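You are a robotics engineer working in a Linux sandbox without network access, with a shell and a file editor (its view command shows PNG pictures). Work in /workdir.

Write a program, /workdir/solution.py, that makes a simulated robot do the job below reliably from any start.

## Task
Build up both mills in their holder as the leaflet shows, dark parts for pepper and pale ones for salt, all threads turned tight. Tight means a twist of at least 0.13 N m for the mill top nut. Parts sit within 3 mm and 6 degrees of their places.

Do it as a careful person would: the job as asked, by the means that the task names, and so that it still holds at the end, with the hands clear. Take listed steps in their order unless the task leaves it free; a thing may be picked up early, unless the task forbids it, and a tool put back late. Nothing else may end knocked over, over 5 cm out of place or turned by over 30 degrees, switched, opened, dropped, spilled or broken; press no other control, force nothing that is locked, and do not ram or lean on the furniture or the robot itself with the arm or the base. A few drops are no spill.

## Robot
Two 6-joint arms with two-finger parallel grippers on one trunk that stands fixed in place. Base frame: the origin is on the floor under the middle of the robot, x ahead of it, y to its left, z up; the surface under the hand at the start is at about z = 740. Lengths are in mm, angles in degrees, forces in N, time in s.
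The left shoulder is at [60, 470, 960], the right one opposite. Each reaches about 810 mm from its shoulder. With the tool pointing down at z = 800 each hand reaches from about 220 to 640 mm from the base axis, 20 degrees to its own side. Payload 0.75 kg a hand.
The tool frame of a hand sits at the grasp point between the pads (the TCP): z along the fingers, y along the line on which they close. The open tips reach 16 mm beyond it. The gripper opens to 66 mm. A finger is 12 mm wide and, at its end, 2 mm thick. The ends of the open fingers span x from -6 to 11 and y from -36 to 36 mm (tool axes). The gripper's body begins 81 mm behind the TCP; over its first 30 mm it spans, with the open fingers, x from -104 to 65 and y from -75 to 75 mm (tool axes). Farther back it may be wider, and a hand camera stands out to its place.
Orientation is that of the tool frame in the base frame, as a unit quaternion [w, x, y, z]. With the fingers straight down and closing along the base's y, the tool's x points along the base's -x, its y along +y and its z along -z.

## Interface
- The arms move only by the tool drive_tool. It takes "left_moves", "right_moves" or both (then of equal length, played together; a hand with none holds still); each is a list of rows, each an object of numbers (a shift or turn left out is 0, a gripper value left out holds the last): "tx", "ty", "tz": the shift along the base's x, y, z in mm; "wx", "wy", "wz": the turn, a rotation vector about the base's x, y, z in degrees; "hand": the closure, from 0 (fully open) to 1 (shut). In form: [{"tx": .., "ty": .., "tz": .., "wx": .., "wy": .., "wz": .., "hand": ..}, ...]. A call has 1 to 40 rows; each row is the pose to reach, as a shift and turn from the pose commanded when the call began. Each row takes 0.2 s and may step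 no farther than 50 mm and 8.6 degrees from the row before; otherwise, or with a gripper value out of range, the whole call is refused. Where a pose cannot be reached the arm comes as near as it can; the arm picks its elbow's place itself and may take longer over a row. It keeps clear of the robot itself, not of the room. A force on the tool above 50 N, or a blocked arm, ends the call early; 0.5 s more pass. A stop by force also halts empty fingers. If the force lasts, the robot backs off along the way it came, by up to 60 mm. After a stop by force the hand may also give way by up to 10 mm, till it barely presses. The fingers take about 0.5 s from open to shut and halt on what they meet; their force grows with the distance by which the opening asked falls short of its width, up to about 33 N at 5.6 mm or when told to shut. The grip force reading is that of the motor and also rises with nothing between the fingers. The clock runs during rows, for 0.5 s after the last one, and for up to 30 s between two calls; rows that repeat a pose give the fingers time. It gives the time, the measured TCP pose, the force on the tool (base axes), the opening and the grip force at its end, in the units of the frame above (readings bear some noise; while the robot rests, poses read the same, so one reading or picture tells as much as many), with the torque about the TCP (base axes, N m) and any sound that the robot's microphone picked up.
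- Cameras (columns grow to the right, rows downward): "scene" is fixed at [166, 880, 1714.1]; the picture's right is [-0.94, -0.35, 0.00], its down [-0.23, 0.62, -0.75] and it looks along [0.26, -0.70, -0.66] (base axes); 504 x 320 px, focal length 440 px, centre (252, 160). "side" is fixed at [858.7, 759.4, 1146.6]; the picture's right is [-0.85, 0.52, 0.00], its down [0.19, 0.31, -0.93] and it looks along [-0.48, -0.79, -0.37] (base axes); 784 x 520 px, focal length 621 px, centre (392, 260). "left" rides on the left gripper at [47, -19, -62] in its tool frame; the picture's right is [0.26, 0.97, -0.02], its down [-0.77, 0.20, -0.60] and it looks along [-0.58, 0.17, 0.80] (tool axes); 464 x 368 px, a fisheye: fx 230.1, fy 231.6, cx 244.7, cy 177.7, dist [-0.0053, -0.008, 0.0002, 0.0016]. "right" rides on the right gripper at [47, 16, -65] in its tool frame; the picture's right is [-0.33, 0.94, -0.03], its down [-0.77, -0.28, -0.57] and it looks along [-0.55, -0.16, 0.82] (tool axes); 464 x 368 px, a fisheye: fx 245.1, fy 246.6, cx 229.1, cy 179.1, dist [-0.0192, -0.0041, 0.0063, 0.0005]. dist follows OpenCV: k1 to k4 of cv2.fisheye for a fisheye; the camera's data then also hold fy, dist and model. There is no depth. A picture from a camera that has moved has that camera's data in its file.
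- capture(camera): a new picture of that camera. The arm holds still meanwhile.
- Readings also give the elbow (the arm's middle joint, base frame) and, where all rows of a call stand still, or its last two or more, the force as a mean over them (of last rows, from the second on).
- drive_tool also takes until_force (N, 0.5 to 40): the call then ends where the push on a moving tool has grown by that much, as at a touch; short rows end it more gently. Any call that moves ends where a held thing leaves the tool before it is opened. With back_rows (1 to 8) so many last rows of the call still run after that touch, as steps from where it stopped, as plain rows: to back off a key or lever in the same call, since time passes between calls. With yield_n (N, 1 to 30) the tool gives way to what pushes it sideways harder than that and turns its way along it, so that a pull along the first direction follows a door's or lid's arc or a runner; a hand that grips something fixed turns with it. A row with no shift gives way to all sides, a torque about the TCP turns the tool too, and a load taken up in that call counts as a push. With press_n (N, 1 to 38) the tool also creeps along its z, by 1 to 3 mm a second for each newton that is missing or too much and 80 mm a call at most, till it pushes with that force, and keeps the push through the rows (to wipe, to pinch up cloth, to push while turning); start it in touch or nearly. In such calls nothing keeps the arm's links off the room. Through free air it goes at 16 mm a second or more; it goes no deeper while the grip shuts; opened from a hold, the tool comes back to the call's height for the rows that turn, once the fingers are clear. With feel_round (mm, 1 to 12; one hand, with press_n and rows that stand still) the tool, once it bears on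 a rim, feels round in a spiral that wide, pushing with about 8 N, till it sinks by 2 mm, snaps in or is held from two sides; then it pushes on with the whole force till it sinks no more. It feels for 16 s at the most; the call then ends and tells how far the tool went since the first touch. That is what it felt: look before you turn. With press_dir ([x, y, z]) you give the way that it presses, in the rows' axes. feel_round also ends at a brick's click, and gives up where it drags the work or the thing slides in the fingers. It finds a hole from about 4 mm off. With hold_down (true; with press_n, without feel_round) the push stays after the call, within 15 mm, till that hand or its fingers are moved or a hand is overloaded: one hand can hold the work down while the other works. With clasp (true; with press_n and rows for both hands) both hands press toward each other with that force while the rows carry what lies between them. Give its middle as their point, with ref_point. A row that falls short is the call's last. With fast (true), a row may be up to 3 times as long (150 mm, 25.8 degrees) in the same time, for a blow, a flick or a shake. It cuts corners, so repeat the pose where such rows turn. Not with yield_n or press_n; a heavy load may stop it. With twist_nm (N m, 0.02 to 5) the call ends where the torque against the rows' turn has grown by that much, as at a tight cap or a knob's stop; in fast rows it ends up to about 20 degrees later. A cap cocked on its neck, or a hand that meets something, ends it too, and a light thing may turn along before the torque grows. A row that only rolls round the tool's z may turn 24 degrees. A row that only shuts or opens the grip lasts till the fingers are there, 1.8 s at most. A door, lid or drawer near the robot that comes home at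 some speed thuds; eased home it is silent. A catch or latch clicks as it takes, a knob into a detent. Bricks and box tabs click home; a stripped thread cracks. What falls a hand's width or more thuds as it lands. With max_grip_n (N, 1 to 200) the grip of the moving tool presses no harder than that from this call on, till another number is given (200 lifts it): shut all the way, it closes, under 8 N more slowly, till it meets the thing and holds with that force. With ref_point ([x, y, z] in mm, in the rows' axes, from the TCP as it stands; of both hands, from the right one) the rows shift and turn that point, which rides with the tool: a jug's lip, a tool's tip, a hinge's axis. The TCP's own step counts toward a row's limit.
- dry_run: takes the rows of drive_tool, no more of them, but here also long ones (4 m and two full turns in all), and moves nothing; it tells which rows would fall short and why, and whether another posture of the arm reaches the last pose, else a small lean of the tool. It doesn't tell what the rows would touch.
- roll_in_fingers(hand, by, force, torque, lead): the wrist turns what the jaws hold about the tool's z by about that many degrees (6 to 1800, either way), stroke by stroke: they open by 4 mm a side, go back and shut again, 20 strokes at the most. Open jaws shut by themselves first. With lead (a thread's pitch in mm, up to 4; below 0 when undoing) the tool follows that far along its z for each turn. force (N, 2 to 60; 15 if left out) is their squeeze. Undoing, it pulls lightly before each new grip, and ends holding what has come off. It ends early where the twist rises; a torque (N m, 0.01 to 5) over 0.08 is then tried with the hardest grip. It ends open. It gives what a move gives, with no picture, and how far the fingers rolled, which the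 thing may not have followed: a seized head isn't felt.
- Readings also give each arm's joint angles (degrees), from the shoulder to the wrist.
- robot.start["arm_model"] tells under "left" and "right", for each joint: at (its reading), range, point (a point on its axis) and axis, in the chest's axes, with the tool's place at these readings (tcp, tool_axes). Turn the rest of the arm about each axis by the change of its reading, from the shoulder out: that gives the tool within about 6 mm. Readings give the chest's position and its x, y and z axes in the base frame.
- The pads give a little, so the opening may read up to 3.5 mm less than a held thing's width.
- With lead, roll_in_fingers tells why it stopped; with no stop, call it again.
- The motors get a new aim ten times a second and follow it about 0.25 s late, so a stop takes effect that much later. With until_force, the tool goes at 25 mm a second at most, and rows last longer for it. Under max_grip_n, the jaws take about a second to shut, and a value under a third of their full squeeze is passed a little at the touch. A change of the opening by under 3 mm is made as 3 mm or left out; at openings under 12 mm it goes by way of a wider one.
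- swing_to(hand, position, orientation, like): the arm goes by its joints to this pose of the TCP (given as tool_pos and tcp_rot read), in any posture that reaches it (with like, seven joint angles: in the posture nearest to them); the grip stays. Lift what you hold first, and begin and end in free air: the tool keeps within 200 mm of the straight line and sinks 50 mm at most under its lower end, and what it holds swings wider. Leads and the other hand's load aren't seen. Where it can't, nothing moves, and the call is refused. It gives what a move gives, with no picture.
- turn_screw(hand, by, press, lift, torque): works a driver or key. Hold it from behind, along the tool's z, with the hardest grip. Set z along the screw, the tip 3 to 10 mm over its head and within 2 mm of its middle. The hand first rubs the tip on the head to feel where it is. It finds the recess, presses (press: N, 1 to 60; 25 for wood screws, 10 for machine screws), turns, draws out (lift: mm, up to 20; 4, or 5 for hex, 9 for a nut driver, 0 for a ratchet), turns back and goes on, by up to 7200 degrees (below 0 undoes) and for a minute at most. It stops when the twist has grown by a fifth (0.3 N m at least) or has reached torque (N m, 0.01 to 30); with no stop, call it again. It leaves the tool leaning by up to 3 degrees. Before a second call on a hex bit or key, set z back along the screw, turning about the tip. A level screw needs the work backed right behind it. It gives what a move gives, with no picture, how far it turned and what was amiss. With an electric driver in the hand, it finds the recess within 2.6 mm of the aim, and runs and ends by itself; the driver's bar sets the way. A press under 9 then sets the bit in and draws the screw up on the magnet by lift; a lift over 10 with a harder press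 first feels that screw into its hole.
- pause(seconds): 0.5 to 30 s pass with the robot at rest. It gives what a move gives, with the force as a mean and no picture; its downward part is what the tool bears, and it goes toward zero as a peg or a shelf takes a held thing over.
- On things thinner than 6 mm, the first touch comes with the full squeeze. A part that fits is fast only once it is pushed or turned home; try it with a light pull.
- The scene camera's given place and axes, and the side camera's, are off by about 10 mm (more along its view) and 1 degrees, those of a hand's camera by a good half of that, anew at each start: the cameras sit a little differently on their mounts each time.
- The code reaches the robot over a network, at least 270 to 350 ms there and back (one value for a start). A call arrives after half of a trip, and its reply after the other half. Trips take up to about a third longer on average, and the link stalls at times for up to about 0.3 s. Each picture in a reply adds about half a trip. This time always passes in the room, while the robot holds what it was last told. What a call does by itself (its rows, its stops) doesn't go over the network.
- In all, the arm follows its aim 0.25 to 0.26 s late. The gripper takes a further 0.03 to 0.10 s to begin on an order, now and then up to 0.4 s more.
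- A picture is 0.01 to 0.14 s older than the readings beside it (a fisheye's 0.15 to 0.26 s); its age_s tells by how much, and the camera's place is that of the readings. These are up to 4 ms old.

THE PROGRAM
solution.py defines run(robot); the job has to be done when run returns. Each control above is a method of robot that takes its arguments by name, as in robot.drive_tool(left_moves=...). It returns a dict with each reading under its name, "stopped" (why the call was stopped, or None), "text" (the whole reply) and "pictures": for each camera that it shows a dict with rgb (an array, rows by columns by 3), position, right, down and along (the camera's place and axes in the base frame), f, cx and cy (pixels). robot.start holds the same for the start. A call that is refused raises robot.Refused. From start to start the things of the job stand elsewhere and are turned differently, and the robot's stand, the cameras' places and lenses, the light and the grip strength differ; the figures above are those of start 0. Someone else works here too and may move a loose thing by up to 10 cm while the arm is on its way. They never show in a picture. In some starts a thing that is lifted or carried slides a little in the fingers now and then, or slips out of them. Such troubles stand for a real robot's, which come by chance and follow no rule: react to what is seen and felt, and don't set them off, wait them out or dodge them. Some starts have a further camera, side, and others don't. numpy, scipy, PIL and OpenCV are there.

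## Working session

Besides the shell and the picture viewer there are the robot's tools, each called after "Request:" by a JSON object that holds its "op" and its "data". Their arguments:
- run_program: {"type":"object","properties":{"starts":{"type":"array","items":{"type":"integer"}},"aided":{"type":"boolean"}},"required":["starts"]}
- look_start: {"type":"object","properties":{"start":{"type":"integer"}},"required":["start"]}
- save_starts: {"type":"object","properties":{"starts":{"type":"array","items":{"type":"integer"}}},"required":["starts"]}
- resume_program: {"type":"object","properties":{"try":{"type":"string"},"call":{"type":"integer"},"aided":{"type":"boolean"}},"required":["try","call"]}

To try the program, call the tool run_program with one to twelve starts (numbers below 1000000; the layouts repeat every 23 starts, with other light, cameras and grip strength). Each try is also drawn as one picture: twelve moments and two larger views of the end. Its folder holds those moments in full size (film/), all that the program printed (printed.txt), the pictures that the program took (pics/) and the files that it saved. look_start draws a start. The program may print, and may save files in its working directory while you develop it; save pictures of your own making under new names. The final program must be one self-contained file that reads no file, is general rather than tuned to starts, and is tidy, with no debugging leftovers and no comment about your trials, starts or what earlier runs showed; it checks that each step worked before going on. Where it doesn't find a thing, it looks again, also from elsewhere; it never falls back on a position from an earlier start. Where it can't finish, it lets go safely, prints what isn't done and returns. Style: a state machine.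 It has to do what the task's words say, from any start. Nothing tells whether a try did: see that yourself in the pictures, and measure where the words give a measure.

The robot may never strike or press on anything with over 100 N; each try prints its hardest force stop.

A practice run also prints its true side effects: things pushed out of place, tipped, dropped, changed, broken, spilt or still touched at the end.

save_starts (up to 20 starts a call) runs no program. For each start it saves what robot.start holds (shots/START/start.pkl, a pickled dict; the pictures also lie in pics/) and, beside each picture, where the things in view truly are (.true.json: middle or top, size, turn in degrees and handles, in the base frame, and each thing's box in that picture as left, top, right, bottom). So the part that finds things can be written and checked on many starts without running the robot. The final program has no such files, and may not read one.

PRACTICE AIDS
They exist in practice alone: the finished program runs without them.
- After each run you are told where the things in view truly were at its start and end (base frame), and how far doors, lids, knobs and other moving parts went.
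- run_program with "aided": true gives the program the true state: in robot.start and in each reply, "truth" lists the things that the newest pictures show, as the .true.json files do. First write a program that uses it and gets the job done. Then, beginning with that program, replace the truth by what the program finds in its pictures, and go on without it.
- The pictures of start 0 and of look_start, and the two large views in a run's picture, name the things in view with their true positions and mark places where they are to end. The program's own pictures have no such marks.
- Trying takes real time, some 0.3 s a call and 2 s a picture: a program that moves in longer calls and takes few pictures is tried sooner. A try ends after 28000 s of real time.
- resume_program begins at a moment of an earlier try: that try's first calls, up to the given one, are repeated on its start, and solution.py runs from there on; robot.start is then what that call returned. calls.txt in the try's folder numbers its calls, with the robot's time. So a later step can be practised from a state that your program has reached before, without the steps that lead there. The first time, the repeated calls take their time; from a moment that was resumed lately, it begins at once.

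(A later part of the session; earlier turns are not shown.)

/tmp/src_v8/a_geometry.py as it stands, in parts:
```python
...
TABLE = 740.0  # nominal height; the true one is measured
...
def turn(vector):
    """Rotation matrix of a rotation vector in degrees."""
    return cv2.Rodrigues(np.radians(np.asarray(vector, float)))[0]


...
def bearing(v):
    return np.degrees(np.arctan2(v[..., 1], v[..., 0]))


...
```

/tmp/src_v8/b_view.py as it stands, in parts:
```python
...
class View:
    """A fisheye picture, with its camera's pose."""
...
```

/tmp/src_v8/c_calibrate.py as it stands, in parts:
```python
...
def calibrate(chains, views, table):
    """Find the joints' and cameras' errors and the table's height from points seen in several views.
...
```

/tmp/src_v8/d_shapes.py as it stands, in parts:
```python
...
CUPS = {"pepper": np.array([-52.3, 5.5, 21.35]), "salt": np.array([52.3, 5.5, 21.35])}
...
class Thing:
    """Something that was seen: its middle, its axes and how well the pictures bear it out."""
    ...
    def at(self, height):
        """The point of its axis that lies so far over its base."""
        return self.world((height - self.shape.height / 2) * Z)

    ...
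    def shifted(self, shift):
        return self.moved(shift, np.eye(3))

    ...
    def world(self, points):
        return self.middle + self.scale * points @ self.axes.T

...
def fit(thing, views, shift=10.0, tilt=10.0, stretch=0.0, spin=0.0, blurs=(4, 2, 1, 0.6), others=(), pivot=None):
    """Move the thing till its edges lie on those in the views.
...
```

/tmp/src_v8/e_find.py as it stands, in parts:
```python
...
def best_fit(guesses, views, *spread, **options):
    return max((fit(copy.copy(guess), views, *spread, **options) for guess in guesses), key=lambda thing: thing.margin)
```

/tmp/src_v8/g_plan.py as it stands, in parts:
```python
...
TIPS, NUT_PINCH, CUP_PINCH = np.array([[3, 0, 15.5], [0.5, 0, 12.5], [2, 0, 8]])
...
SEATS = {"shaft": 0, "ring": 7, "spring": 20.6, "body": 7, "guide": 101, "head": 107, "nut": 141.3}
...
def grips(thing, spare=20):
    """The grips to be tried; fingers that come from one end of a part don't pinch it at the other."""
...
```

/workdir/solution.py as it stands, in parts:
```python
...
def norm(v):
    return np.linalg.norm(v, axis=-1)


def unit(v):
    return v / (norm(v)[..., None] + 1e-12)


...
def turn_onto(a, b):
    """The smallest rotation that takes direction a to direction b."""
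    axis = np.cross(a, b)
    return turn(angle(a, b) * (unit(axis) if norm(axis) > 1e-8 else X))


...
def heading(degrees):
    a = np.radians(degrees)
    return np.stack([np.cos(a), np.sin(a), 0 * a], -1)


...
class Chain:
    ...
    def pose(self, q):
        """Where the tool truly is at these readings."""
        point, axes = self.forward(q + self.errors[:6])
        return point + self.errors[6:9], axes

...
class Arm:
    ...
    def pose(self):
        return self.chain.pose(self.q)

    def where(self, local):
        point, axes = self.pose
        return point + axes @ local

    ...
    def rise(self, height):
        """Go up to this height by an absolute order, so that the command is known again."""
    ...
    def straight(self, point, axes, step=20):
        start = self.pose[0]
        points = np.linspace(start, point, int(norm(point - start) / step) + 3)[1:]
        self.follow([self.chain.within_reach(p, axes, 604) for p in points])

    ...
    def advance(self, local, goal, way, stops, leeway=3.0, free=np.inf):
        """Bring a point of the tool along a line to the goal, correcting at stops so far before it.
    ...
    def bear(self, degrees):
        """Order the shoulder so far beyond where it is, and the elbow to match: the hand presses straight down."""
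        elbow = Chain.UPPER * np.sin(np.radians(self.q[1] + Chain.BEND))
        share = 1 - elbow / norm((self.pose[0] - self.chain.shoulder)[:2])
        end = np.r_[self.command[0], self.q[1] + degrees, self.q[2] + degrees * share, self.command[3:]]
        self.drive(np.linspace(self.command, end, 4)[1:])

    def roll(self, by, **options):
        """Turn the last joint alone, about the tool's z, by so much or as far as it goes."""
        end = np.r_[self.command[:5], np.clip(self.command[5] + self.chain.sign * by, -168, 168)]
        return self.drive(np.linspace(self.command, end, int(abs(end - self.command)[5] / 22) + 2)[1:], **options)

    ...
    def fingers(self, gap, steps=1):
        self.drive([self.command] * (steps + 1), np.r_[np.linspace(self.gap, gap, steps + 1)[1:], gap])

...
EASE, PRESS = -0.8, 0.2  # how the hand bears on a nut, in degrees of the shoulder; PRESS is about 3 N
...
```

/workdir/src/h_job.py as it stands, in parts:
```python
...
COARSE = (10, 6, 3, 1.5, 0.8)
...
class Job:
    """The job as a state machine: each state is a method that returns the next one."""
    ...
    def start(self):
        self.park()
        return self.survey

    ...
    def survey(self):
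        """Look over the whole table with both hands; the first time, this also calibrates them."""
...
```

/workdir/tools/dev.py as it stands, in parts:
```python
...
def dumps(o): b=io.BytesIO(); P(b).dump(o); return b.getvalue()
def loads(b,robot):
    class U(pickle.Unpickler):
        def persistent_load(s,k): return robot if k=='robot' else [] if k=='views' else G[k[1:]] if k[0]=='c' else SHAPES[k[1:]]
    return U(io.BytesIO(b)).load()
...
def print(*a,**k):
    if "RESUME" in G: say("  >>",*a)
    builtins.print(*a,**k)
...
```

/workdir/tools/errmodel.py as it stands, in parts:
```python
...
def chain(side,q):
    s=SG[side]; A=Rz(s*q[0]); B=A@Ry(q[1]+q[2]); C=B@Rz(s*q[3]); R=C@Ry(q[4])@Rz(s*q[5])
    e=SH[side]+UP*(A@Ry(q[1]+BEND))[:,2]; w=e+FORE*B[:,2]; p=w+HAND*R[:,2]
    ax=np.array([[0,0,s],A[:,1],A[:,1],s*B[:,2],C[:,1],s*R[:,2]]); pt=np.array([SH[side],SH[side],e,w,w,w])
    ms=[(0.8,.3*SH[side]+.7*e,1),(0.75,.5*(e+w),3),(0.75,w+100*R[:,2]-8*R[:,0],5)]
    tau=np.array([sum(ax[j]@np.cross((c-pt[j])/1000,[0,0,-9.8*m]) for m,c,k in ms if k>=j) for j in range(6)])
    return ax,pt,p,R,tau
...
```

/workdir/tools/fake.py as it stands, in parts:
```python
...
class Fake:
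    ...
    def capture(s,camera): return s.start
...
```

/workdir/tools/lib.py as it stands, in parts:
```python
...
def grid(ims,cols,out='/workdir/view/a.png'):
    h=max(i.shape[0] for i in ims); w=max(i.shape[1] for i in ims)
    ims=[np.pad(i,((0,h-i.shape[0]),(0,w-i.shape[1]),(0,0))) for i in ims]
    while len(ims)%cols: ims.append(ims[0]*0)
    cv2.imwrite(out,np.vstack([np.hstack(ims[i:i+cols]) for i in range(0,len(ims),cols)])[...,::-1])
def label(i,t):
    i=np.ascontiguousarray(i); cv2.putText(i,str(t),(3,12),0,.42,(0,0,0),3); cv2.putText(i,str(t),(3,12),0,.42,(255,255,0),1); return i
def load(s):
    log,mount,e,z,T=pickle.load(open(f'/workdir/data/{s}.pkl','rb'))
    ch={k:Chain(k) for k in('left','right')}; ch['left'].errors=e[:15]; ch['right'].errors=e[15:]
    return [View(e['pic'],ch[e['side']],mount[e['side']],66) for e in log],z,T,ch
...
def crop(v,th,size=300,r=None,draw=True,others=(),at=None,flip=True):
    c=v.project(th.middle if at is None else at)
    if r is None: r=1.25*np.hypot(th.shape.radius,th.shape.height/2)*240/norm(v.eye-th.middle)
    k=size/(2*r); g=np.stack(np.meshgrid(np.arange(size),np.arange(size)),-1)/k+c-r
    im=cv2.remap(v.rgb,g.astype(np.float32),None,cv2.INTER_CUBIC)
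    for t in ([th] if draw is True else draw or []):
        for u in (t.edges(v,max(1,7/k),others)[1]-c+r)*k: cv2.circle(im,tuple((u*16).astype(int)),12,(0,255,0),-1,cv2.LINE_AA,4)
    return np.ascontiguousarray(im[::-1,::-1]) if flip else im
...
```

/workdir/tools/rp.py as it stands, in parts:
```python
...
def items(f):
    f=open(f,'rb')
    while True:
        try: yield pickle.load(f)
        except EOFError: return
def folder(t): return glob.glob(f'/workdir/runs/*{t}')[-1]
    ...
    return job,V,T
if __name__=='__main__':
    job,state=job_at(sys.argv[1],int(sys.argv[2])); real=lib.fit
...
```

View /workdir/view/a.png

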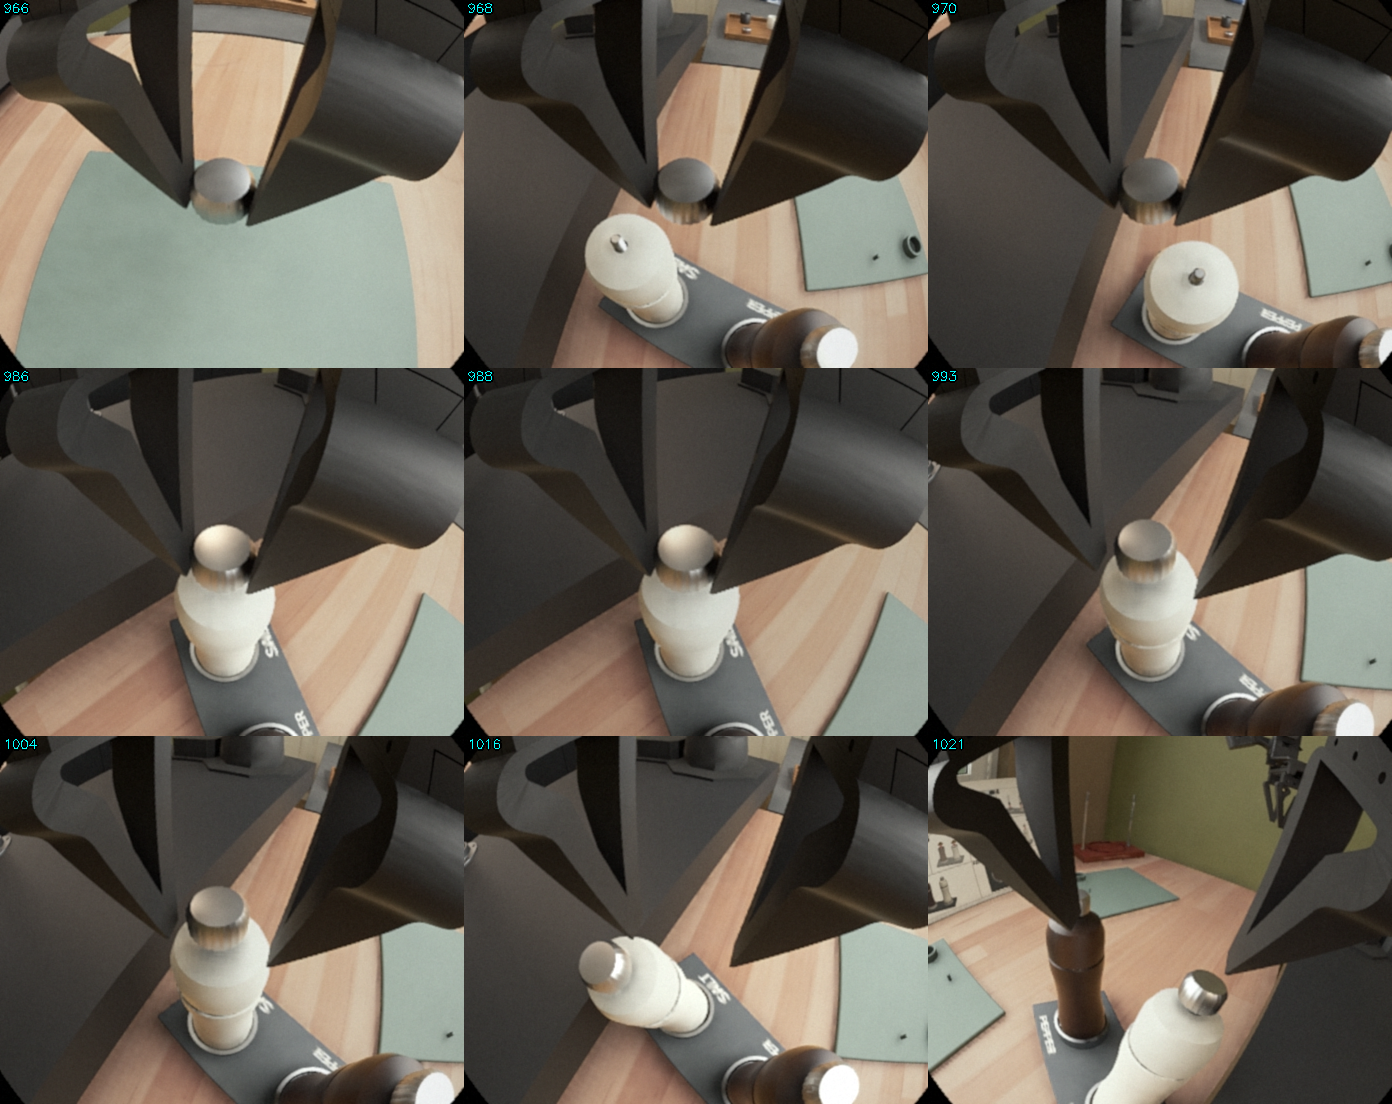

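```bash
cd /workdir; cat >> tools/rp.py <<'E'
class Pics:
    """The views of a try of the clean program, calibrated from its first survey."""
    def __init__(s,t):
        s.d=folder(t); n=s.d.split('start')[-1]
        class R: start=pickle.load(open(f'/workdir/shots/{n}/start.pkl','rb'))
        s.job=Job(R); s.names=sorted((os.path.basename(p)[:-4] for p in glob.glob(s.d+'/pics/*.png')),key=lambda n:int(n.split('_')[0]))[4:]
        f=f'/workdir/data/cal_{t}.pkl'; ch=[a.chain for a in s.job.arms]
        if not os.path.exists(f):
            V=[s.view(n) for n in s.names[:28]]; z=TABLE
            for _ in range(2): z,k=calibrate(ch,V,z)
            pickle.dump(([c.errors for c in ch],z),open(f,'wb'))
        E,s.job.table=pickle.load(open(f,'rb'))
        for c,e in zip(ch,E): c.errors=e
    def view(s,n,gap=66):
        n=[m for m in s.names if int(m.split('_')[0])==n][0] if isinstance(n,int) else n
        p=json.load(open(f'{s.d}/pics/{n}.json')); p['position']=np.array(p['position']); p['rgb']=cv2.imread(f'{s.d}/pics/{n}.png')[...,::-1].copy()
        a=[a for a in s.job.arms if a.side in n][0]; v=View(p,a.chain,a.mount,gap); v.n=n; return v
E
python3 - <<'E'
import re
s=open('/workdir/tools/rp.py').read()
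i=s.index("if __name__=='__main__'"); j=s.index('class Pics')
open('/workdir/tools/rp.py','w').write(s[:i]+s[j:]+s[i:j])
E
tools/py <<'E'
P=Pics('043_start105'); ims=[]
print(P.job.table,[a.chain.errors for a in P.job.arms])
for n in (824,826,831,842,852,862,872,920,986,988,993,1004,1016):
    v=P.view(n,23 if n in(824,826,986,988) else 38)
    nut=fit(Thing('nut',v.tool+v.tool_axes@[2,0,12],np.eye(3),1.0),[v],(3,3,1.5),0,blurs=COARSE)
    head=fit(Thing('head',nut.middle-32*Z,np.eye(3),1.0),[v],(3,3,3),0,blurs=COARSE,others=[nut])
    print(n,v.q,v.tool,'tilt',np.degrees(v.tool_axes[:2,2]),'nut',nut.middle,'%.2f'%nut.margin,'head',head.middle,'%.2f'%head.margin)
    if n in(831,842,852,993,1004,1016): ims.append(label(crop(v,head,440,r=95,draw=[nut]),n))
grid(ims,3)
E
```

```text
743.2739389132561 [array([ 0.4,  0.4, -0.8,  0.6, -0.5,  0.5,  0.2, -0.4,  1.1,  0.1,  0.3, -0. , -1.5, -1. , -3.1]), array([ 0.5,  0.4, -0.5, -3.3,  1.4, -0.7, -0.2,  0.4, -1.1, -0.1,  0.3, -0. , -0.5,  1.4,  7.8])]
824 [ 54.   39.3  54.5   4.9  84.3 167.8] [368.6 -27.8 932.9] tilt [-1.   1.4] nut [369.3 -25.8 921.6] 0.44 head [368.  -25.6 891. ] 0.30
826 [ 54.3  39.3  54.4   4.6  84.4 168. ] [366.9 -27.  933.2] tilt [-0.7  1.2] nut [367.7 -25.  921.8] 0.44 head [367.5 -25.3 890.7] 0.28
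831 [  54.2   39.3   54.8    4.7   84.3 -168.1] [366.4 -27.9 930.8] tilt [-1.  1.] nut [368.1 -26.  919.8] 0.34 head [367.7 -26.4 888.1] 0.40
842 [  54.1   39.7   54.3    4.8   84.4 -167.7] [368.2 -27.1 929.8] tilt [-1.   1.1] nut [368.8 -25.8 919. ] 0.36 head [368.2 -26.5 888.2] 0.40
852 [  54.3   40.1   54.2    4.8   84.7 -168. ] [366.3 -27.3 926.4] tilt [-1.4  0.6] nut [368.8 -26.2 917.5] 0.34 head [368.3 -26.6 888. ] 0.38
862 [  54.1   40.5   53.1    4.7   85.5 -168. ] [368.4 -27.2 928.5] tilt [-1.4  0.5] nut [368.9 -25.8 917.3] 0.36 head [368.1 -26.  888. ] 0.40
872 [  54.2   41.2   52.3    4.6   86.2 -167.7] [368.5 -27.1 925.5] tilt [-1.7 -0.1] nut [367.7 -26.4 916.2] 0.37 head [366.9 -26.3 887.8] 0.37
920 [  54.3   41.8   51.1    4.7   87.3 -167.6] [367.7 -25.9 927.1] tilt [-2.  -0.4] nut [367.7 -26.  915.3] 0.37 head [367. -26. 888.] 0.35
986 [  66.4   32.9   67.     0.1   81.7 -167.9] [258.8   1.8 929.6] tilt [-0.9  0.4] nut [259.8   0.7 920. ] 0.41 head [260.2   1.8 889.5] 0.30
988 [  66.5   32.9   67.1   -0.1   81.5 -167.9] [257.8   1.3 929. ] tilt [-0.7  0.4] nut [258.9   0.1 919.5] 0.40 head [259.5   1.2 889.4] 0.30
993 [ 66.4  32.9  67.1  -0.1  81.6 167.9] [258.5   2.  929.1] tilt [-0.8  0.5] nut [254.6   4.4 916.7] 0.43 head [256.    4.2 887.9] 0.34
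1004 [ 66.8  33.   67.3   0.1  83.1 167.7] [252.8   6.3 927.2] tilt [-1.6  2.1] nut [248.7   9.  915.6] 0.44 head [250.1   8.8 888.1] 0.30
1016 [ 67.3  29.7  68.8  -0.1  82.9 167.9] [247.6   9.1 948. ] tilt [-0.7  0.4] nut [255.1   6.2 935.3] 0.12 head [254.5   5.5 904. ] 0.03
```

View /workdir/view/a.png

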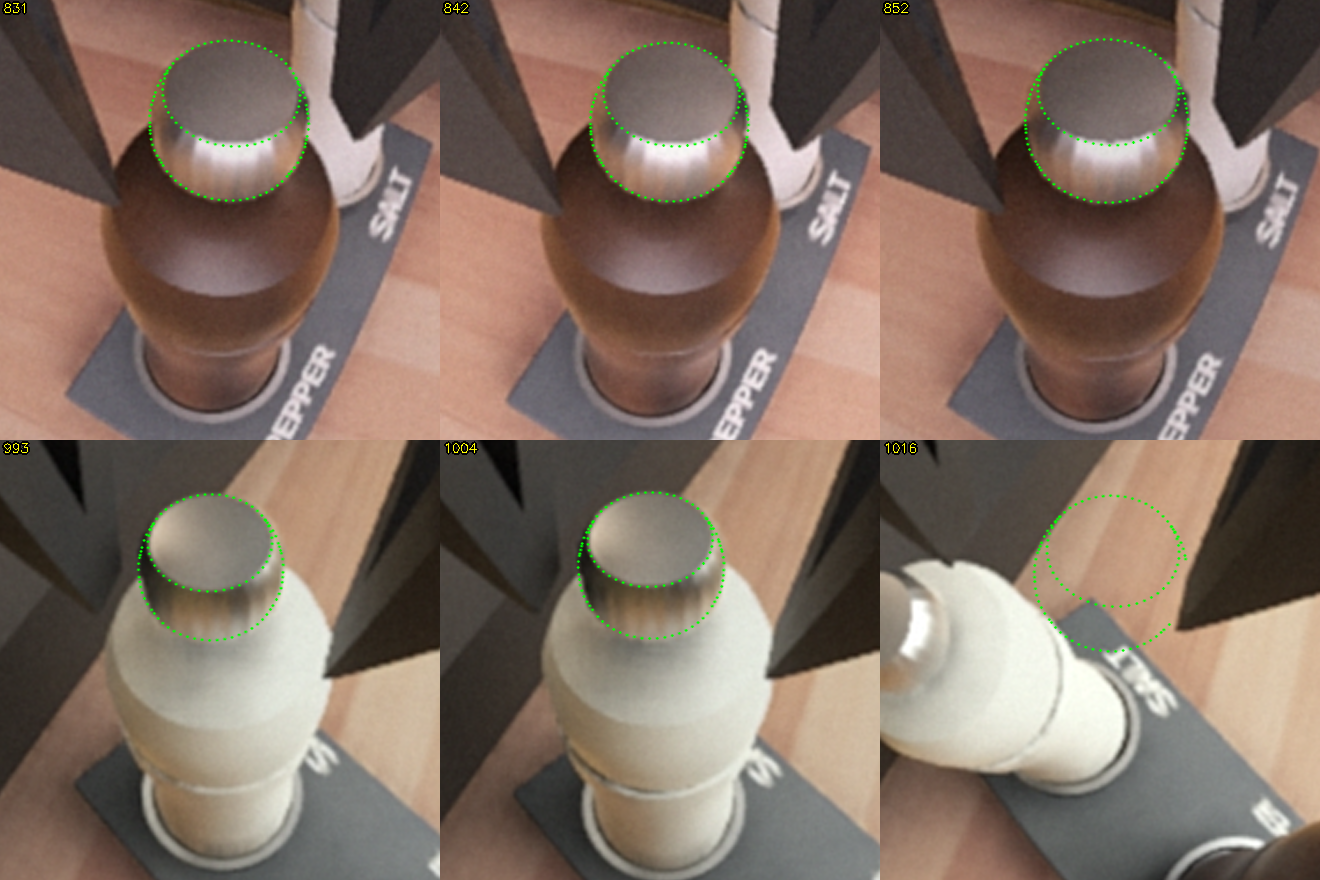

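```bash
cd /workdir; tools/py <<'E'
P=Pics('043_start105'); ims=[]
z=P.job.table
V=[P.view(n,23) for n in (968,970)]
best=best_fit([Thing('holder',[315+dx,-10+dy,z],turn(a*Z),1.0) for a in (150,160,170) for dx in(-8,0,8) for dy in(-8,0,8)],V,(6,6,1),0,spin=4,blurs=COARSE)
best=fit(best,V,3,0,stretch=0.02,spin=2)
print(best.middle,bearing(best.axes[:,0]),best.margin,best.scale)
k=best.scale
for n in (968,970,986,988,993,1004,1016,1021,1023):
    v=P.view(n,23 if n<990 else 38)
    h=fit(copy.copy(best),[v],(6,6,0),0,spin=4,blurs=COARSE)
    cup=Thing('cup',h.world(CUPS['salt']),h.axes,k)
    body=Thing('body',cup.at(SEATS['body']+50),np.eye(3),k); body.buried=10
    cup=fit(cup,[v],(3,3,0),0,blurs=COARSE[2:],others=[body])
    head=Thing('head',cup.at(SEATS['head']+17),np.eye(3),k)
    head=best_fit([head,head.shifted((v.tool-head.middle)*[1,1,0])],[v],(4,4,1),3,blurs=COARSE)
    body=fit(body,[v],(2,2,1),4,blurs=COARSE,others=[head,cup],pivot=0)
    print(n,'holder',h.middle,'%.0f %.2f'%(bearing(h.axes[:,0]),h.margin),'cup',cup.middle,'%.2f'%cup.margin,'body top',body.at(100),'%.1f %.2f'%(body.tilt,body.margin),'head',head.middle,'%.1f %.2f'%(head.tilt,head.margin))
    if n in(968,970,986,993,1004,1023): ims.append(label(crop(v,body,440,r=100,draw=[cup,body,head],others=[]),n))
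grid(ims,3)
E
```

```text
[309.5  -8.  740.9] 162.35554312726097 0.16650468619651845 1.0258233074444556
968 holder [309.5  -7.8 740.9] 162 0.17 cup [256.6   3.4 762.8] 0.34 body top [257.5   4.6 865.1] 0.6 0.21 head [257.4   2.3 885.5] 1.7 0.33
970 holder [309.3  -8.  740.9] 162 0.18 cup [256.6   2.8 762.8] 0.34 body top [254.9  -1.2 864.9] 2.2 0.22 head [255.7   1.9 885.4] 1.6 0.39
986 holder [306.9  -5.6 740.9] 161 0.23 cup [254.2   6.5 762.8] 0.32 body top [254.    3.8 865.2] 2.0 0.32 head [259.    2.5 884.8] 2.6 0.25
988 holder [306.8  -5.5 740.9] 161 0.23 cup [254.1   6.5 762.8] 0.32 body top [257.8   4.7 865.2] 1.0 0.23 head [258.2   2.1 884.8] 2.8 0.26
993 holder [306.6  -5.3 740.9] 161 0.18 cup [254.    6.6 762.8] 0.34 body top [251.7   6.5 865.3] 2.7 0.13 head [255.1   5.6 884.6] 0.6 0.26
1004 holder [301.2  -1.7 740.9] 160 0.19 cup [248.7  11.  762.8] 0.33 body top [249.1  14.2 865.1] 1.8 0.19 head [249.2  10.3 884.8] 1.4 0.27
1016 holder [307.9  -8.1 740.9] 168 0.01 cup [253.   -2.9 762.8] 0.04 body top [242.5  -5.3 864.6] 6.5 0.04 head [245.1  -0.7 883. ] 5.9 0.10
1021 holder [295.1  -3.5 740.9] 161 0.03 cup [242.9   8.9 762.8] 0.03 body top [235.3  13.1 864.9] 4.6 0.02 head [242.8   4.8 882.7] 1.2 0.04
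1023 holder [289.2  -8.  740.9] 168 0.05 cup [236.3  -1.9 762.8] 0.05 body top [225.5  -1.9 864.4] 6.8 0.09 head [265.2  34.5 882.8] 3.2 0.14
```

View /workdir/view/a.png

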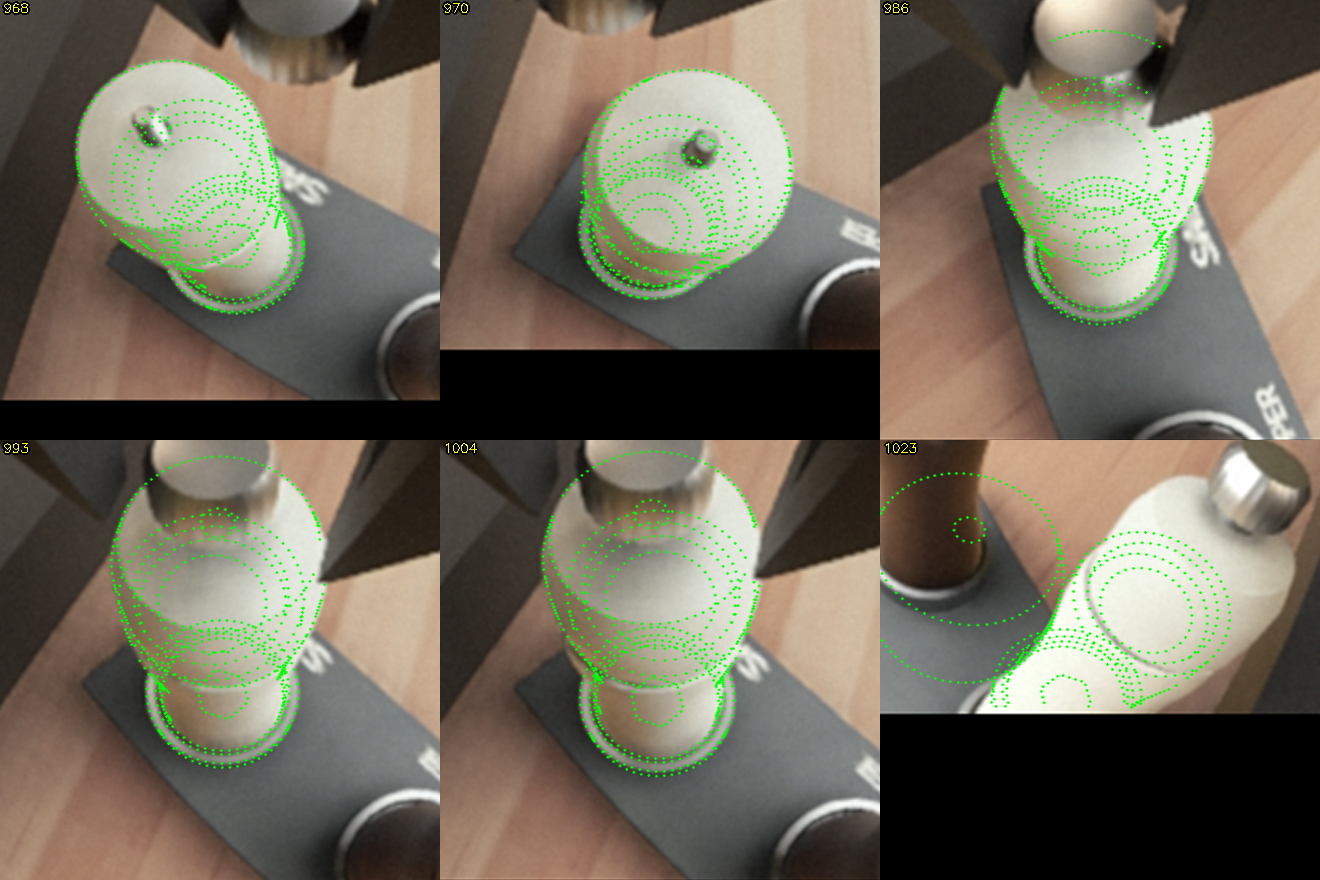

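```bash
cd /workdir/tools; cat nuts2.py; python3 nuts2.py '04[12]_*' | cut -c1-260; sed -n '/^class Chain/,$p' ../src/a_geometry.py
```

```text
from rp import *
np.set_printoptions(precision=1)
for d in sorted(sum([glob.glob('/workdir/runs/'+g) for g in sys.argv[1:]],[])):
    if not os.path.exists(d+'/states.pkl'): continue
    S=list(items(d+'/states.pkl')); C={c[0]:(c[1],{k:v for k,v in c[3].items() if k!='pictures'}) for c in items(d+'/calls.pkl')}
    def truth(n,name,near=None):
        T=[t for t in C[n][1].get('truth') or [] if name in t['name']]
        return min(T,key=lambda t:0 if near is None else norm(t['centre']-near),default=None)
    line=None
    for (n,name,b),(m,nx,b2) in zip(S,S[1:]):
        if name not in('thread','regrip','screw','tighten'): continue
        job=loads(b,None)
        if job.part.kind!='nut': continue
        if name=='thread':
            if line: print(line)
            t=truth(n,'nut',job.arm.pose[0]); h=truth(n,'holder'); h0=np.array(h['centre']) if h else None
            line=f"{d[14:]} {n} {job.arm.side[0]} infing {np.degrees(job.grip.part.axis[:2])} m{job.grip.part.margin:.2f} true {t and t.get('tilt')}|"
        if name=='regrip':
            k=[i for i in range(n+1,m+1) if C[i][0]=='capture']
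            h=k and truth(k[0],'holder'); t=k and truth(k[0],'nut',job.arm.pose[0])
            line+=f" {angle(job.arm.pose[1][:,2],-Z):.0f}°"+(f"{norm(h['centre']-h0):.0f}" if h and h0 is not None else '?')+(f"t{t.get('tilt')}" if t and t.get('tilt',0)>1 else '')
    if line: print(line)
041_start3 752 l infing [-1.   0.5] m0.51 true 1| 0°0 1°0 2°0 3°0 3°0 3°0
041_start3 905 r infing [-1.9 -0.7] m0.45 true 2| 2°0 3°0 3°0 3°0 2°0 3°0
041_start31 1381 l infing [-0.1  0.3] m0.44 true 1| 1°0 1°0 2°0 2°0 2°0 3°0 3°0
041_start31 1738 r infing [-1.2  0.2] m0.46 true 2| 1°0 2°0 2°0 2°0 2°0 2°0 3°1
041_start32 677 l infing [-0.2  0.2] m0.53 true 0| 1°0 0°0 0°0 0°0 1°0
041_start32 797 r infing [-0.2  0.2] m0.43 true 0| 1°0 1°0 1°0 2°0 2°0
041_start35 657 l infing [-0.7  0.3] m0.48 true 0| 1°0 1°0 0°0 0°0 0°0
041_start35 847 r infing [-1.   0.3] m0.51 true 1| 1°0 2°0 2°0 3°0 3°0
041_start37 699 l infing [-1.1  0.6] m0.47 true 1| 0°0 0°0 0°0 2°0 1°0
041_start37 818 r infing [-1.6  0.3] m0.36 true 2| 1°0 3°0 2°0 3°0 2°0
041_start44 733 r infing [-1.4 -0. ] m0.44 true 2| 2°0 2°0 2°0 3°0 1°0 2°0
041_start44 886 l infing [ 0.6 -0.6] m0.45 true 1| 2°0 1°0 1°0 1°0 1°0 0°0
042_start28 738 r infing [-1.2 -0. ] m0.49 true 1| 1°0 2°0 2°0 2°0 3°0
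042_start28 862 l infing [-1.9  1.1] m0.48 true 0| 2°0 5°0 1°0 2°0 2°0
042_start29 667 r infing [-1.2 -0.2] m0.46 true 1| 1°0 3°0 3°0 2°0 4°0 1°0
042_start29 849 l infing [-1.1  0.4] m0.45 true 2| 2°0 2°0 3°0 3°0 3°0 1°0
042_start34 694 l infing [-0.5  0.7] m0.49 true 2| 2°0 2°0 2°0 2°0 2°0
042_start34 847 r infing [-2.1 -0.3] m0.45 true 1| 2°0 3°0 0°0 0°0 1°0
042_start36 873 l infing [-0.4  0.2] m0.53 true 2| 1°0 1°0 2°0 3°0 3°0 1°0
042_start36 1035 r infing [-0.5 -0.6] m0.41 true 1| 2°0 1°0 2°0 2°0 2°0 2°0
042_start40 684 l infing [-0.5  0.3] m0.47 true 1| 1°0 1°0 2°0 1°0 2°0 2°0 2°0
042_start40 907 r infing [-1.6 -0.3] m0.44 true 1| 1°1 2°1 2°1 2°1 1°1 2°0 2°0
042_start46 675 l infing [-1.2  0.2] m0.56 true 1| 0°0 1°0 1°0 2°0 2°0 2°0 2°0
042_start46 890 r infing [-1.1 -0.2] m0.42 true 1| 1°0 2°0 2°0 2°0 2°0 3°0 3°0
042_start50 682 l infing [-1.   0.1] m0.59 true 1| 2°0 2°0 3°0 2°0 3°0 3°0
042_start50 874 r infing [-1.6 -0.2] m0.46 true 1| 1°0 2°0 3°0 3°0 3°0 3°0
class Chain:
    """One arm's six joints, with the errors of their readings and of the camera's mount."""
    UPPER, FORE, HAND, BEND = 305.85, 300.0, 200.0, 11.225
    LOW = np.array([-170, -100, 20, -168, 14, -168])
    HIGH = np.array([170, 68.5, 172, 168, 120, 168])
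    STOPS = np.array([173, 69.5, 175, 171, 123, 171])  # no order goes beyond these

    def __init__(self, side):
        self.side = side
        self.sign = 1 if side == "right" else -1
        self.shoulder = np.array([60, -470 * self.sign, 960.0])
        self.errors = np.zeros(15)

    def forward(self, q):
        """The tool's pose as the robot reads it."""
        base = turn(self.sign * q[0] * Z)
        fore = base @ turn((q[1] + q[2]) * Y)
        axes = fore @ turn(self.sign * q[3] * Z) @ turn(q[4] * Y) @ turn(self.sign * q[5] * Z)
        upper = base @ turn((q[1] + self.BEND) * Y)
        return self.shoulder + self.UPPER * upper[:, 2] + self.FORE * fore[:, 2] + self.HAND * axes[:, 2], axes

    def inverse(self, point, axes):
        """Joint angles for a pose as the robot reads it; out of reach, the elbow is straight."""
        wrist = point - self.HAND * axes[:, 2] - self.shoulder
        elbow = np.arccos(min(1, (wrist @ wrist - self.UPPER ** 2 - self.FORE ** 2) / (2 * self.UPPER * self.FORE)))
        lean = (np.arctan2(norm(wrist[:2]), wrist[2])
                - np.arctan2(self.FORE * np.sin(elbow), self.UPPER + self.FORE * np.cos(elbow)))
        q1, q2 = np.degrees(lean) - self.BEND, np.degrees(elbow) + self.BEND
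        m = (turn(bearing(wrist) * Z) @ turn((q1 + q2) * Y)).T @ axes
        return np.array([self.sign * bearing(wrist), q1, q2, self.sign * bearing(m[:, 2]),
                         angle(m[2], Z), self.sign * bearing(m[2] * [-1, 1, 1])])

    def pose(self, q):
        """Where the tool truly is at these readings."""
        point, axes = self.forward(q + self.errors[:6])
        return point + self.errors[6:9], axes

    def solve(self, point, axes):
        """The readings at which the tool truly has this pose."""
        return self.inverse(point - self.errors[6:9], axes) - self.errors[:6]

    def slack(self, q):
        """Degrees left to the nearest joint limit or singular posture."""
        return min((q - self.LOW).min(), (self.HIGH - q).min())

    def passes(self, q, wrist):
        """Whether the arm can pass through this posture, with its wrist bent by so many degrees at least."""
        return (q > [-172, -102, 12, -172, wrist, -172]).all() and (q < self.STOPS + 0.5).all()

    def within_reach(self, point, axes, reach=598):
        """Joint angles for a pose, drawn in toward the shoulder if the arm is too short for it."""
        wrist = point - self.HAND * axes[:, 2] - self.shoulder
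        spare = np.sqrt(max(reach ** 2 - wrist[2] ** 2, 1e4)) - norm(wrist[:2])
        return self.solve(point + min(spare, 0) * heading(bearing(wrist)), axes)

    def between(self, start, end, step, degrees):
        """Joint angles from start (left out) to end, with the tool's steps kept this small."""
        poses = [self.forward(q) for q in np.linspace(start, end, 7)]
        need = max(max(norm(a[0] - b[0]) / step, norm(turn_vector(a[1] @ b[1].T)) / degrees)
                   for a, b in zip(poses, poses[1:]))
        count = int(max(6 * need, abs(end - start).max() / 12)) + 1
        return list(np.linspace(start, end, count + 1)[1:])
```

```bash
cd /workdir; grep -n "NUT_PINCH\|^PINCHES\|^SEATS" -A1 src/g_plan.py src/e_find.py | head -20; sed -n '/^class Grip/,/^def grips/p' src/g_plan.py; cat > tools/exp.py <<'E'
# builds solution.py = source + an experiment (stdin) on a clean try, with that try's calibration
from rp import *
P=Pics(sys.argv[1]); src=''.join(open(f).read() for f in sorted(glob.glob('/workdir/src/*.py')))
head=f"\nERR={[a.chain.errors.tolist() for a in P.job.arms]}\nTAB={P.job.table}\nimport pickle,base64\nMOUNT=pickle.loads(base64.b64decode({base64.b64encode(pickle.dumps([a.mount for a in P.job.arms]))!r}))\nST={ {k:np.array(v).tolist() for k,v in P.job.robot.start.items() if k.endswith(('tool_pos','tcp_rot','finger_gap'))} }\n"
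head+='''
np.set_printoptions(precision=1,suppress=True,linewidth=200)
def make(robot):
    global read_mount
    read_mount=lambda r,p,side: MOUNT[side=='right']
    class R: start={**ST,**robot.start,'pictures':{'left':0,'right':0}}
    job=Job(R); job.robot=robot; job.table=TAB
    for a,e in zip(job.arms,ERR): a.robot=robot; a.chain.errors=np.array(e)
    return job
'''
open('/workdir/solution.py','w').write(src+head+sys.stdin.read())
E
cd tools; python3 exp.py 043_start105 <<'E'
def run(robot):
    job=make(robot); arm=job.arm=job.arms[0]
    nut=Thing('nut',[248.7,9,915.6],np.eye(3),1.02); grip=grips(nut)[0] if isinstance(grips(nut),list) else next(iter(grips(nut)))
    print('grip',grip.height,grip.width)
    arm.rise(arm.pose[0][2]+25)
    def look():
        r=robot.capture(camera='left'); v=View(r['pictures']['left'],arm.chain,arm.mount,arm.gap); T=r.get('truth') or []
        h=[t for t in T if 'holder' in t['name']]; n=sorted([t for t in T if 'nut' in t['name']],key=lambda t:norm(t['centre']-arm.pose[0]))
        return v,f"holder {h and np.array(h[0]['centre'])} {h and h[0]['yaw']} nut {n and np.array(n[0]['centre'])} tilt {n and n[0].get('tilt')}"
    way=1
    for short,tilt,d in [(2,3,-40),(2,3,140),(2,5,-40),(2,5,140),(2,7,-40),(9,2,140),(9,3,-40),(9,4,140),(9,5,-40),(9,5,140),(9,7,-40)]:
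        A=arm.pose[1]; A=turn_onto(A[:,2],unit(-Z+np.radians(tilt)*heading(d)))@A
        arm.straight(nut.at(grip.height)+22*Z-A@NUT_PINCH,A,8)
        v,s=look(); nut=fit(Thing('nut',nut.middle,np.eye(3),nut.scale),[v],(3,3,1.5),0,blurs=COARSE)
        if nut.margin<.15: print('lost',s); break
        pinch=nut.at(grip.height)
        arm.advance(NUT_PINCH,pinch,-Z,np.r_[np.arange(0,(arm.where(NUT_PINCH)-pinch)[2],7)[:0:-1],1,.5,0],free=12)
        arm.fingers(0 if short>6 else grip.width-short); arm.bear(PRESS)
        print('short',short,'tilt',np.degrees(arm.pose[1][:2,2]),'gap',arm.gap,'force',arm.reply['left_finger_force'],s)
        q=arm.q[5]; arm.roll(360*way); way=-way
        print('    rolled %.0f'%(arm.q[5]-q),'twist',arm.twist,look()[1])
        arm.bear(EASE); arm.fingers(grip.width+14); v,s=look(); print('    free',s)
        nut=fit(Thing('nut',nut.middle,np.eye(3),nut.scale),[v],(5,5,1.5),0,blurs=(16,)+COARSE)
        p,A=arm.pose; arm.straight(p+22*Z,A,8)
E
```

```text
src/g_plan.py:11:TIPS, NUT_PINCH, CUP_PINCH = np.array([[3, 0, 15.5], [0.5, 0, 12.5], [2, 0, 8]])
src/g_plan.py-12-TOWING_GAP = 32
--
src/g_plan.py:15:PINCHES = {"shaft": ({42: 5, 58: 5}, 42), "ring": ({9: 33}, 25), "spring": ({17: 11}, 30),
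src/g_plan.py-16-           "body": ({86: 47, 52: 42, 14: 47.6}, 10), "guide": ({11: 16.4, 2.5: 35.6}, 10),
--
src/g_plan.py:19:SEATS = {"shaft": 0, "ring": 7, "spring": 20.6, "body": 7, "guide": 101, "head": 107, "nut": 141.3}
src/g_plan.py-20-
class Grip:
    """A way to hold a part; `part` is that part in the tool frame."""

    def __init__(self, thing, height, pitch=0, spin=0, spare=20):
        self.height, self.pitch = height, pitch
        self.width = PINCHES[thing.kind][0][height] * thing.scale
        self.open = min(66, self.width + spare)
        self.part = Thing(thing.kind, [0, 0, 0], attitude(spin, pitch).T, thing.scale)
        self.part.middle = [3 if pitch else 0, 0, 12] - self.part.at(height)
        self.part.shade, self.part.buried = thing.shade, -np.inf

    def tool(self, middle, axes):
        """The tool's pose when the part has this one."""
        axes = axes @ self.part.axes.T
        return middle - axes @ self.part.middle, axes


class Room:
    """All that a hand must keep clear of: things, other points, the table, the robot, the leaflet and the wall."""

    def __init__(self, table, things, points, farthest, trim):
        self.table, self.back = table, max(650, farthest + 30)
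        self.trim = trim  # how much is taken off the boxes, which are drawn wide
        skins = [thing.world(thing.shape.skin[::1 + len(thing.shape.skin) // 150]) for thing in things]
        self.points = np.concatenate(skins + [points, np.zeros((1, 3))])

    def clearance(self, chain, point, axes, gap, held=None):
        """How far the hand, the forearm and a held part stay from all this."""
        boxes = np.r_[FINGER_BOXES + gap / 2 * Y[:, None], BODY_BOXES]
        corners = boxes[:, np.arange(3), CORNERS]
        x, y, z = np.moveaxis(point + np.stack([corners, corners * [1, -1, 1]], 1) @ axes.T - self.table * Z, -1, 0)
        free = [8 + z[0].min() * 2, z[1:4].min(), z[4:].min() - 6, (self.back + 0.6 * z - x).min(), 200 + y.min() / 3,
                np.maximum(x - 210, z - 90).min(), np.hypot(x - 40, y).min() - 80]
        wrist = point - chain.HAND * axes[:, 2]
        way = unit(chain.shoulder - wrist)
        free.append(norm(self.points - wrist - np.outer(np.maximum((self.points - wrist) @ way, 0), way)).min() - 45)
        local = (self.points - point) @ axes
        local = local[norm(local + 50 * Z) < 200]
        if held:
            free += [held.distance(local).min(initial=99), held.moved(point, axes).floor - self.table - 20]
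        local[:, 1] = abs(local[:, 1])
        excess = abs(local[:, None] - boxes.mean(2)) - np.ptp(boxes, axis=2) / 2
        return min(*free, self.trim + outside(excess).min(initial=99))

    def ease(self, chain, poses, gap):
        """How comfortable the worst of these tool poses is, up to 1; not above 0 where one can't be had."""
        slack = min(chain.slack(chain.solve(*pose)) for pose in poses) / 12
        if slack <= 0:
            return slack
        return min(1, slack, min(self.clearance(chain, *pose, gap) for pose in poses) / 10)

    def route(self, chain, start, end, gap, held, random):
        """A clear joint path. An empty hand goes high; a part that is held upright stays so."""
        ends = [chain.pose(start), chain.pose(end)]
        tight = [(pose[0], self.clearance(chain, *pose, gap, held) - 2) for pose in ends]
        level = held and all(angle(axes @ held.axis, Z) < 25 for _, axes in ends)
        high = 0 if held or abs(end - start).max() < 15 else self.table + 210
        for size in np.linspace(0, 1, 120):
            stops = [start]
            for point, axes in ends:
                detour = size * (random.normal(0, 50, 3) + random.uniform(0, 300) * Z)
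                stops.append(chain.within_reach(np.r_[point[:2], max(point[2], high)] + detour, axes))
            path = [q for a, b in zip(stops, stops[1:] + [end]) for q in chain.between(a, b, 20, 7)]
            poses = [chain.pose(q) for q in path]
            if level:
                poses[:-1] = [(point, turn_onto(axes @ held.axis, Z) @ axes) for point, axes in poses[:-1]]
                path = [chain.solve(*pose) for pose in poses]
            widening = 0.15 * max(0, 1 - 2 * size)
            needs = [min([16] + [free + widening * norm(point - at) for at, free in tight]) for point, _ in poses]
            if (abs(np.diff([start] + path, axis=0)).max() < 40
                    and all(chain.passes(q, 6 if level else 0) for q in path)
                    and all(self.clearance(chain, *pose, gap, held) > need for pose, need in zip(poses, needs))):
                return path
        raise Trouble("no clear way for the hand")


def spins(thing):
    """The axes of a part, turned all the way round by steps that leave it the same."""
    return [thing.axes @ turn(a * Z) for a in range(0, 360, 60 if thing.kind == "shaft" else 15)]


def ways_to_pick(room, chain, grip, thing):
    """(ease, tool pose) of the ways in which this arm gets this grip."""
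    for axes in spins(thing):
        point, axes = grip.tool(thing.middle, axes)
        if abs(axes[2, 1]) < 0.3 and axes[2, 2] < -0.4:
            ease = room.ease(chain, [(point, axes), (point - 40 * axes[:, 2], axes), (point + 20 * Z, axes)], grip.open)
            if ease > 0 and room.clearance(chain, point, axes, grip.width) > 0:
                yield ease, (point, axes)


def ways_to_put(room, chain, grip, seat, entry):
    """(ease, part's axes, drop) of the ways to bring the part down to its seat from `entry` above it."""
    drops = range(6, 70, 12) if entry > 100 and seat.kind in ("ring", "spring") else [0]
    for axes in spins(seat):
        point, tool = grip.tool(seat.middle, axes)
        above = room.ease(chain, [(point + (entry + 12) * Z, tool)], grip.width)
        for drop in drops if above > 0 else []:
            ease = 2 * room.ease(chain, [(point + drop * Z, tool)], grip.width + 8)
            if ease > 0:
                yield min(above, ease) - drop / 150, axes, drop
                break


def grips(thing, spare=20):
```

Request:
{"op": "resume_program", "data": {"try": "043_start105", "call": 944, "aided": true}}

```text
start 105: the program ran to its end; ended at 1736 s after 116 calls; force stops 0; side effects: the hand isn't clear of mills knob pepper; picture: runs/045_start105/film.png
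truly, at the start (base frame, mm): mill holder middle [518.0, -84.0, 756.0], turned -172.0 degrees; pepper grinder shaft middle [595.0, 124.0, 826.0], turned -160.0 degrees; pepper grinder ring middle [487.0, 332.0, 749.0], turned -172.0 degrees; mill spring middle [541.0, 143.0, 763.0], turned -32.0 degrees; pepper mill body middle [570.0, 262.0, 800.0], turned -156.0 degrees; shaft guide middle [482.0, 110.0, 757.0], turned 113.0 degrees; pepper mill head middle [407.0, 316.0, 759.0], turned 175.0 degrees; salt grinder shaft middle [684.0, -281.0, 826.0], turned 72.0 degrees; salt grinder ring middle [653.0, -207.0, 749.0], turned 170.0 degrees; mill spring middle [596.0, -294.0, 763.0], turned 59.0 degrees; salt mill body middle [758.0, -405.0, 783.0], turned 89.0 degrees; shaft guide middle [573.0, -231.0, 757.0], turned -116.0 degrees; salt mill head middle [564.0, -336.0, 766.0], turned 113.0 degrees; mill top nut middle [493.0, 235.0, 758.0], turned -43.0 degrees; mill top nut middle [469.0, -269.0, 750.0], turned -168.0 degrees; parts board middle [507.0, 178.0, 752.0], turned -80.0 degrees
truly, at the end (base frame, mm): mill holder middle [308.0, -5.0, 756.0], turned 161.0 degrees; pepper grinder shaft middle [357.0, -27.0, 833.0], turned 96.0 degrees; pepper grinder ring middle [358.0, -27.0, 770.0], turned 169.0 degrees; mill spring middle [357.0, -26.0, 791.0], turned -147.0 degrees; pepper mill body middle [357.0, -27.0, 814.0], turned 124.0 degrees; shaft guide middle [357.0, -27.0, 868.0], turned 75.0 degrees; pepper mill head middle [357.0, -27.0, 883.0], turned 154.0 degrees; salt grinder shaft middle [255.0, 7.0, 833.0], turned -142.0 degrees; salt grinder ring middle [255.0, 8.0, 770.0], turned -83.0 degrees; mill spring middle [256.0, 7.0, 791.0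], turned 104.0 degrees; salt mill body middle [256.0, 7.0, 814.0], turned -170.0 degrees; shaft guide middle [256.0, 6.0, 868.0], turned -82.0 degrees; salt mill head middle [256.0, 6.0, 883.0], turned -178.0 degrees; mill top nut middle [255.0, 7.0, 913.0], turned 39.0 degrees; mill top nut middle [357.0, -27.0, 910.0], turned -25.0 degrees; parts board middle [507.0, 178.0, 752.0], turned -80.0 degrees
grip 10 24.072000000000003
short 2 tilt [ 2.3 -1.7] gap 23.4 force 11.4 holder [301.   1. 756.] 161.0 nut [248.  14. 914.] tilt 0
    rolled -337 twist 0.1 holder [301.   1. 756.] 161.0 nut [246.  13. 913.] tilt 1
    free holder [301.   1. 756.] 161.0 nut [248.  14. 913.] tilt 0
short 2 tilt [-1.9  1.5] gap 23.4 force 11.3 holder [301.   1. 756.] 161.0 nut [248.  14. 913.] tilt 0
    rolled 337 twist -0.01 holder [301.   1. 756.] 161.0 nut [247.  13. 914.] tilt 1
    free holder [301.   1. 756.] 161.0 nut [248.  14. 914.] tilt 0
short 2 tilt [ 3.7 -3.1] gap 23.6 force 9.4 holder [301.   1. 756.] 161.0 nut [248.  14. 914.] tilt 0
    rolled -338 twist 0.02 holder [301.   1. 756.] 161.0 nut [244.  13. 913.] tilt 2
    free holder [301.   1. 756.] 161.0 nut [247.  14. 913.] tilt 0
short 2 tilt [-3.7  3.2] gap 23.6 force 8.6 holder [301.   1. 756.] 161.0 nut [247.  14. 913.] tilt 0
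    rolled 339 twist 0.04 holder [301.   1. 756.] 161.0 nut [247.  14. 914.] tilt 1
    free holder [301.   1. 756.] 161.0 nut [248.  14. 914.] tilt 0
short 2 tilt [ 5.3 -4.1] gap 23.6 force 12.0 holder [301.   1. 756.] 161.0 nut [248.  14. 914.] tilt 0
    rolled -339 twist 0.06 holder [301.   1. 756.] 161.0 nut [244.  14. 913.] tilt 1
    free holder [301.   1. 756.] 161.0 nut [246.  14. 913.] tilt 1
short 9 tilt [-1.4  1. ] gap 22.9 force 32.9 holder [301.   1. 756.] 161.0 nut [246.  14. 913.] tilt 1
    rolled 339 twist -0.04 holder [300.   3. 756.] 161.0 nut [247.  15. 914.] tilt 1
    free holder [300.   3. 756.] 161.0 nut [247.  15. 914.] tilt 0
short 9 tilt [ 2.4 -2. ] gap 22.9 force 32.6 holder [300.   3. 756.] 161.0 nut [247.  15. 914.] tilt 0
    rolled -337 twist 0.02 holder [308.  -5. 756.] 161.0 nut [247.  16. 913.] tilt 4
    free holder [308.  -5. 756.] 161.0 nut [255.   7. 913.] tilt 1
lost holder [308.  -5. 756.] 161.0 nut [255.   7. 913.] tilt 1
```

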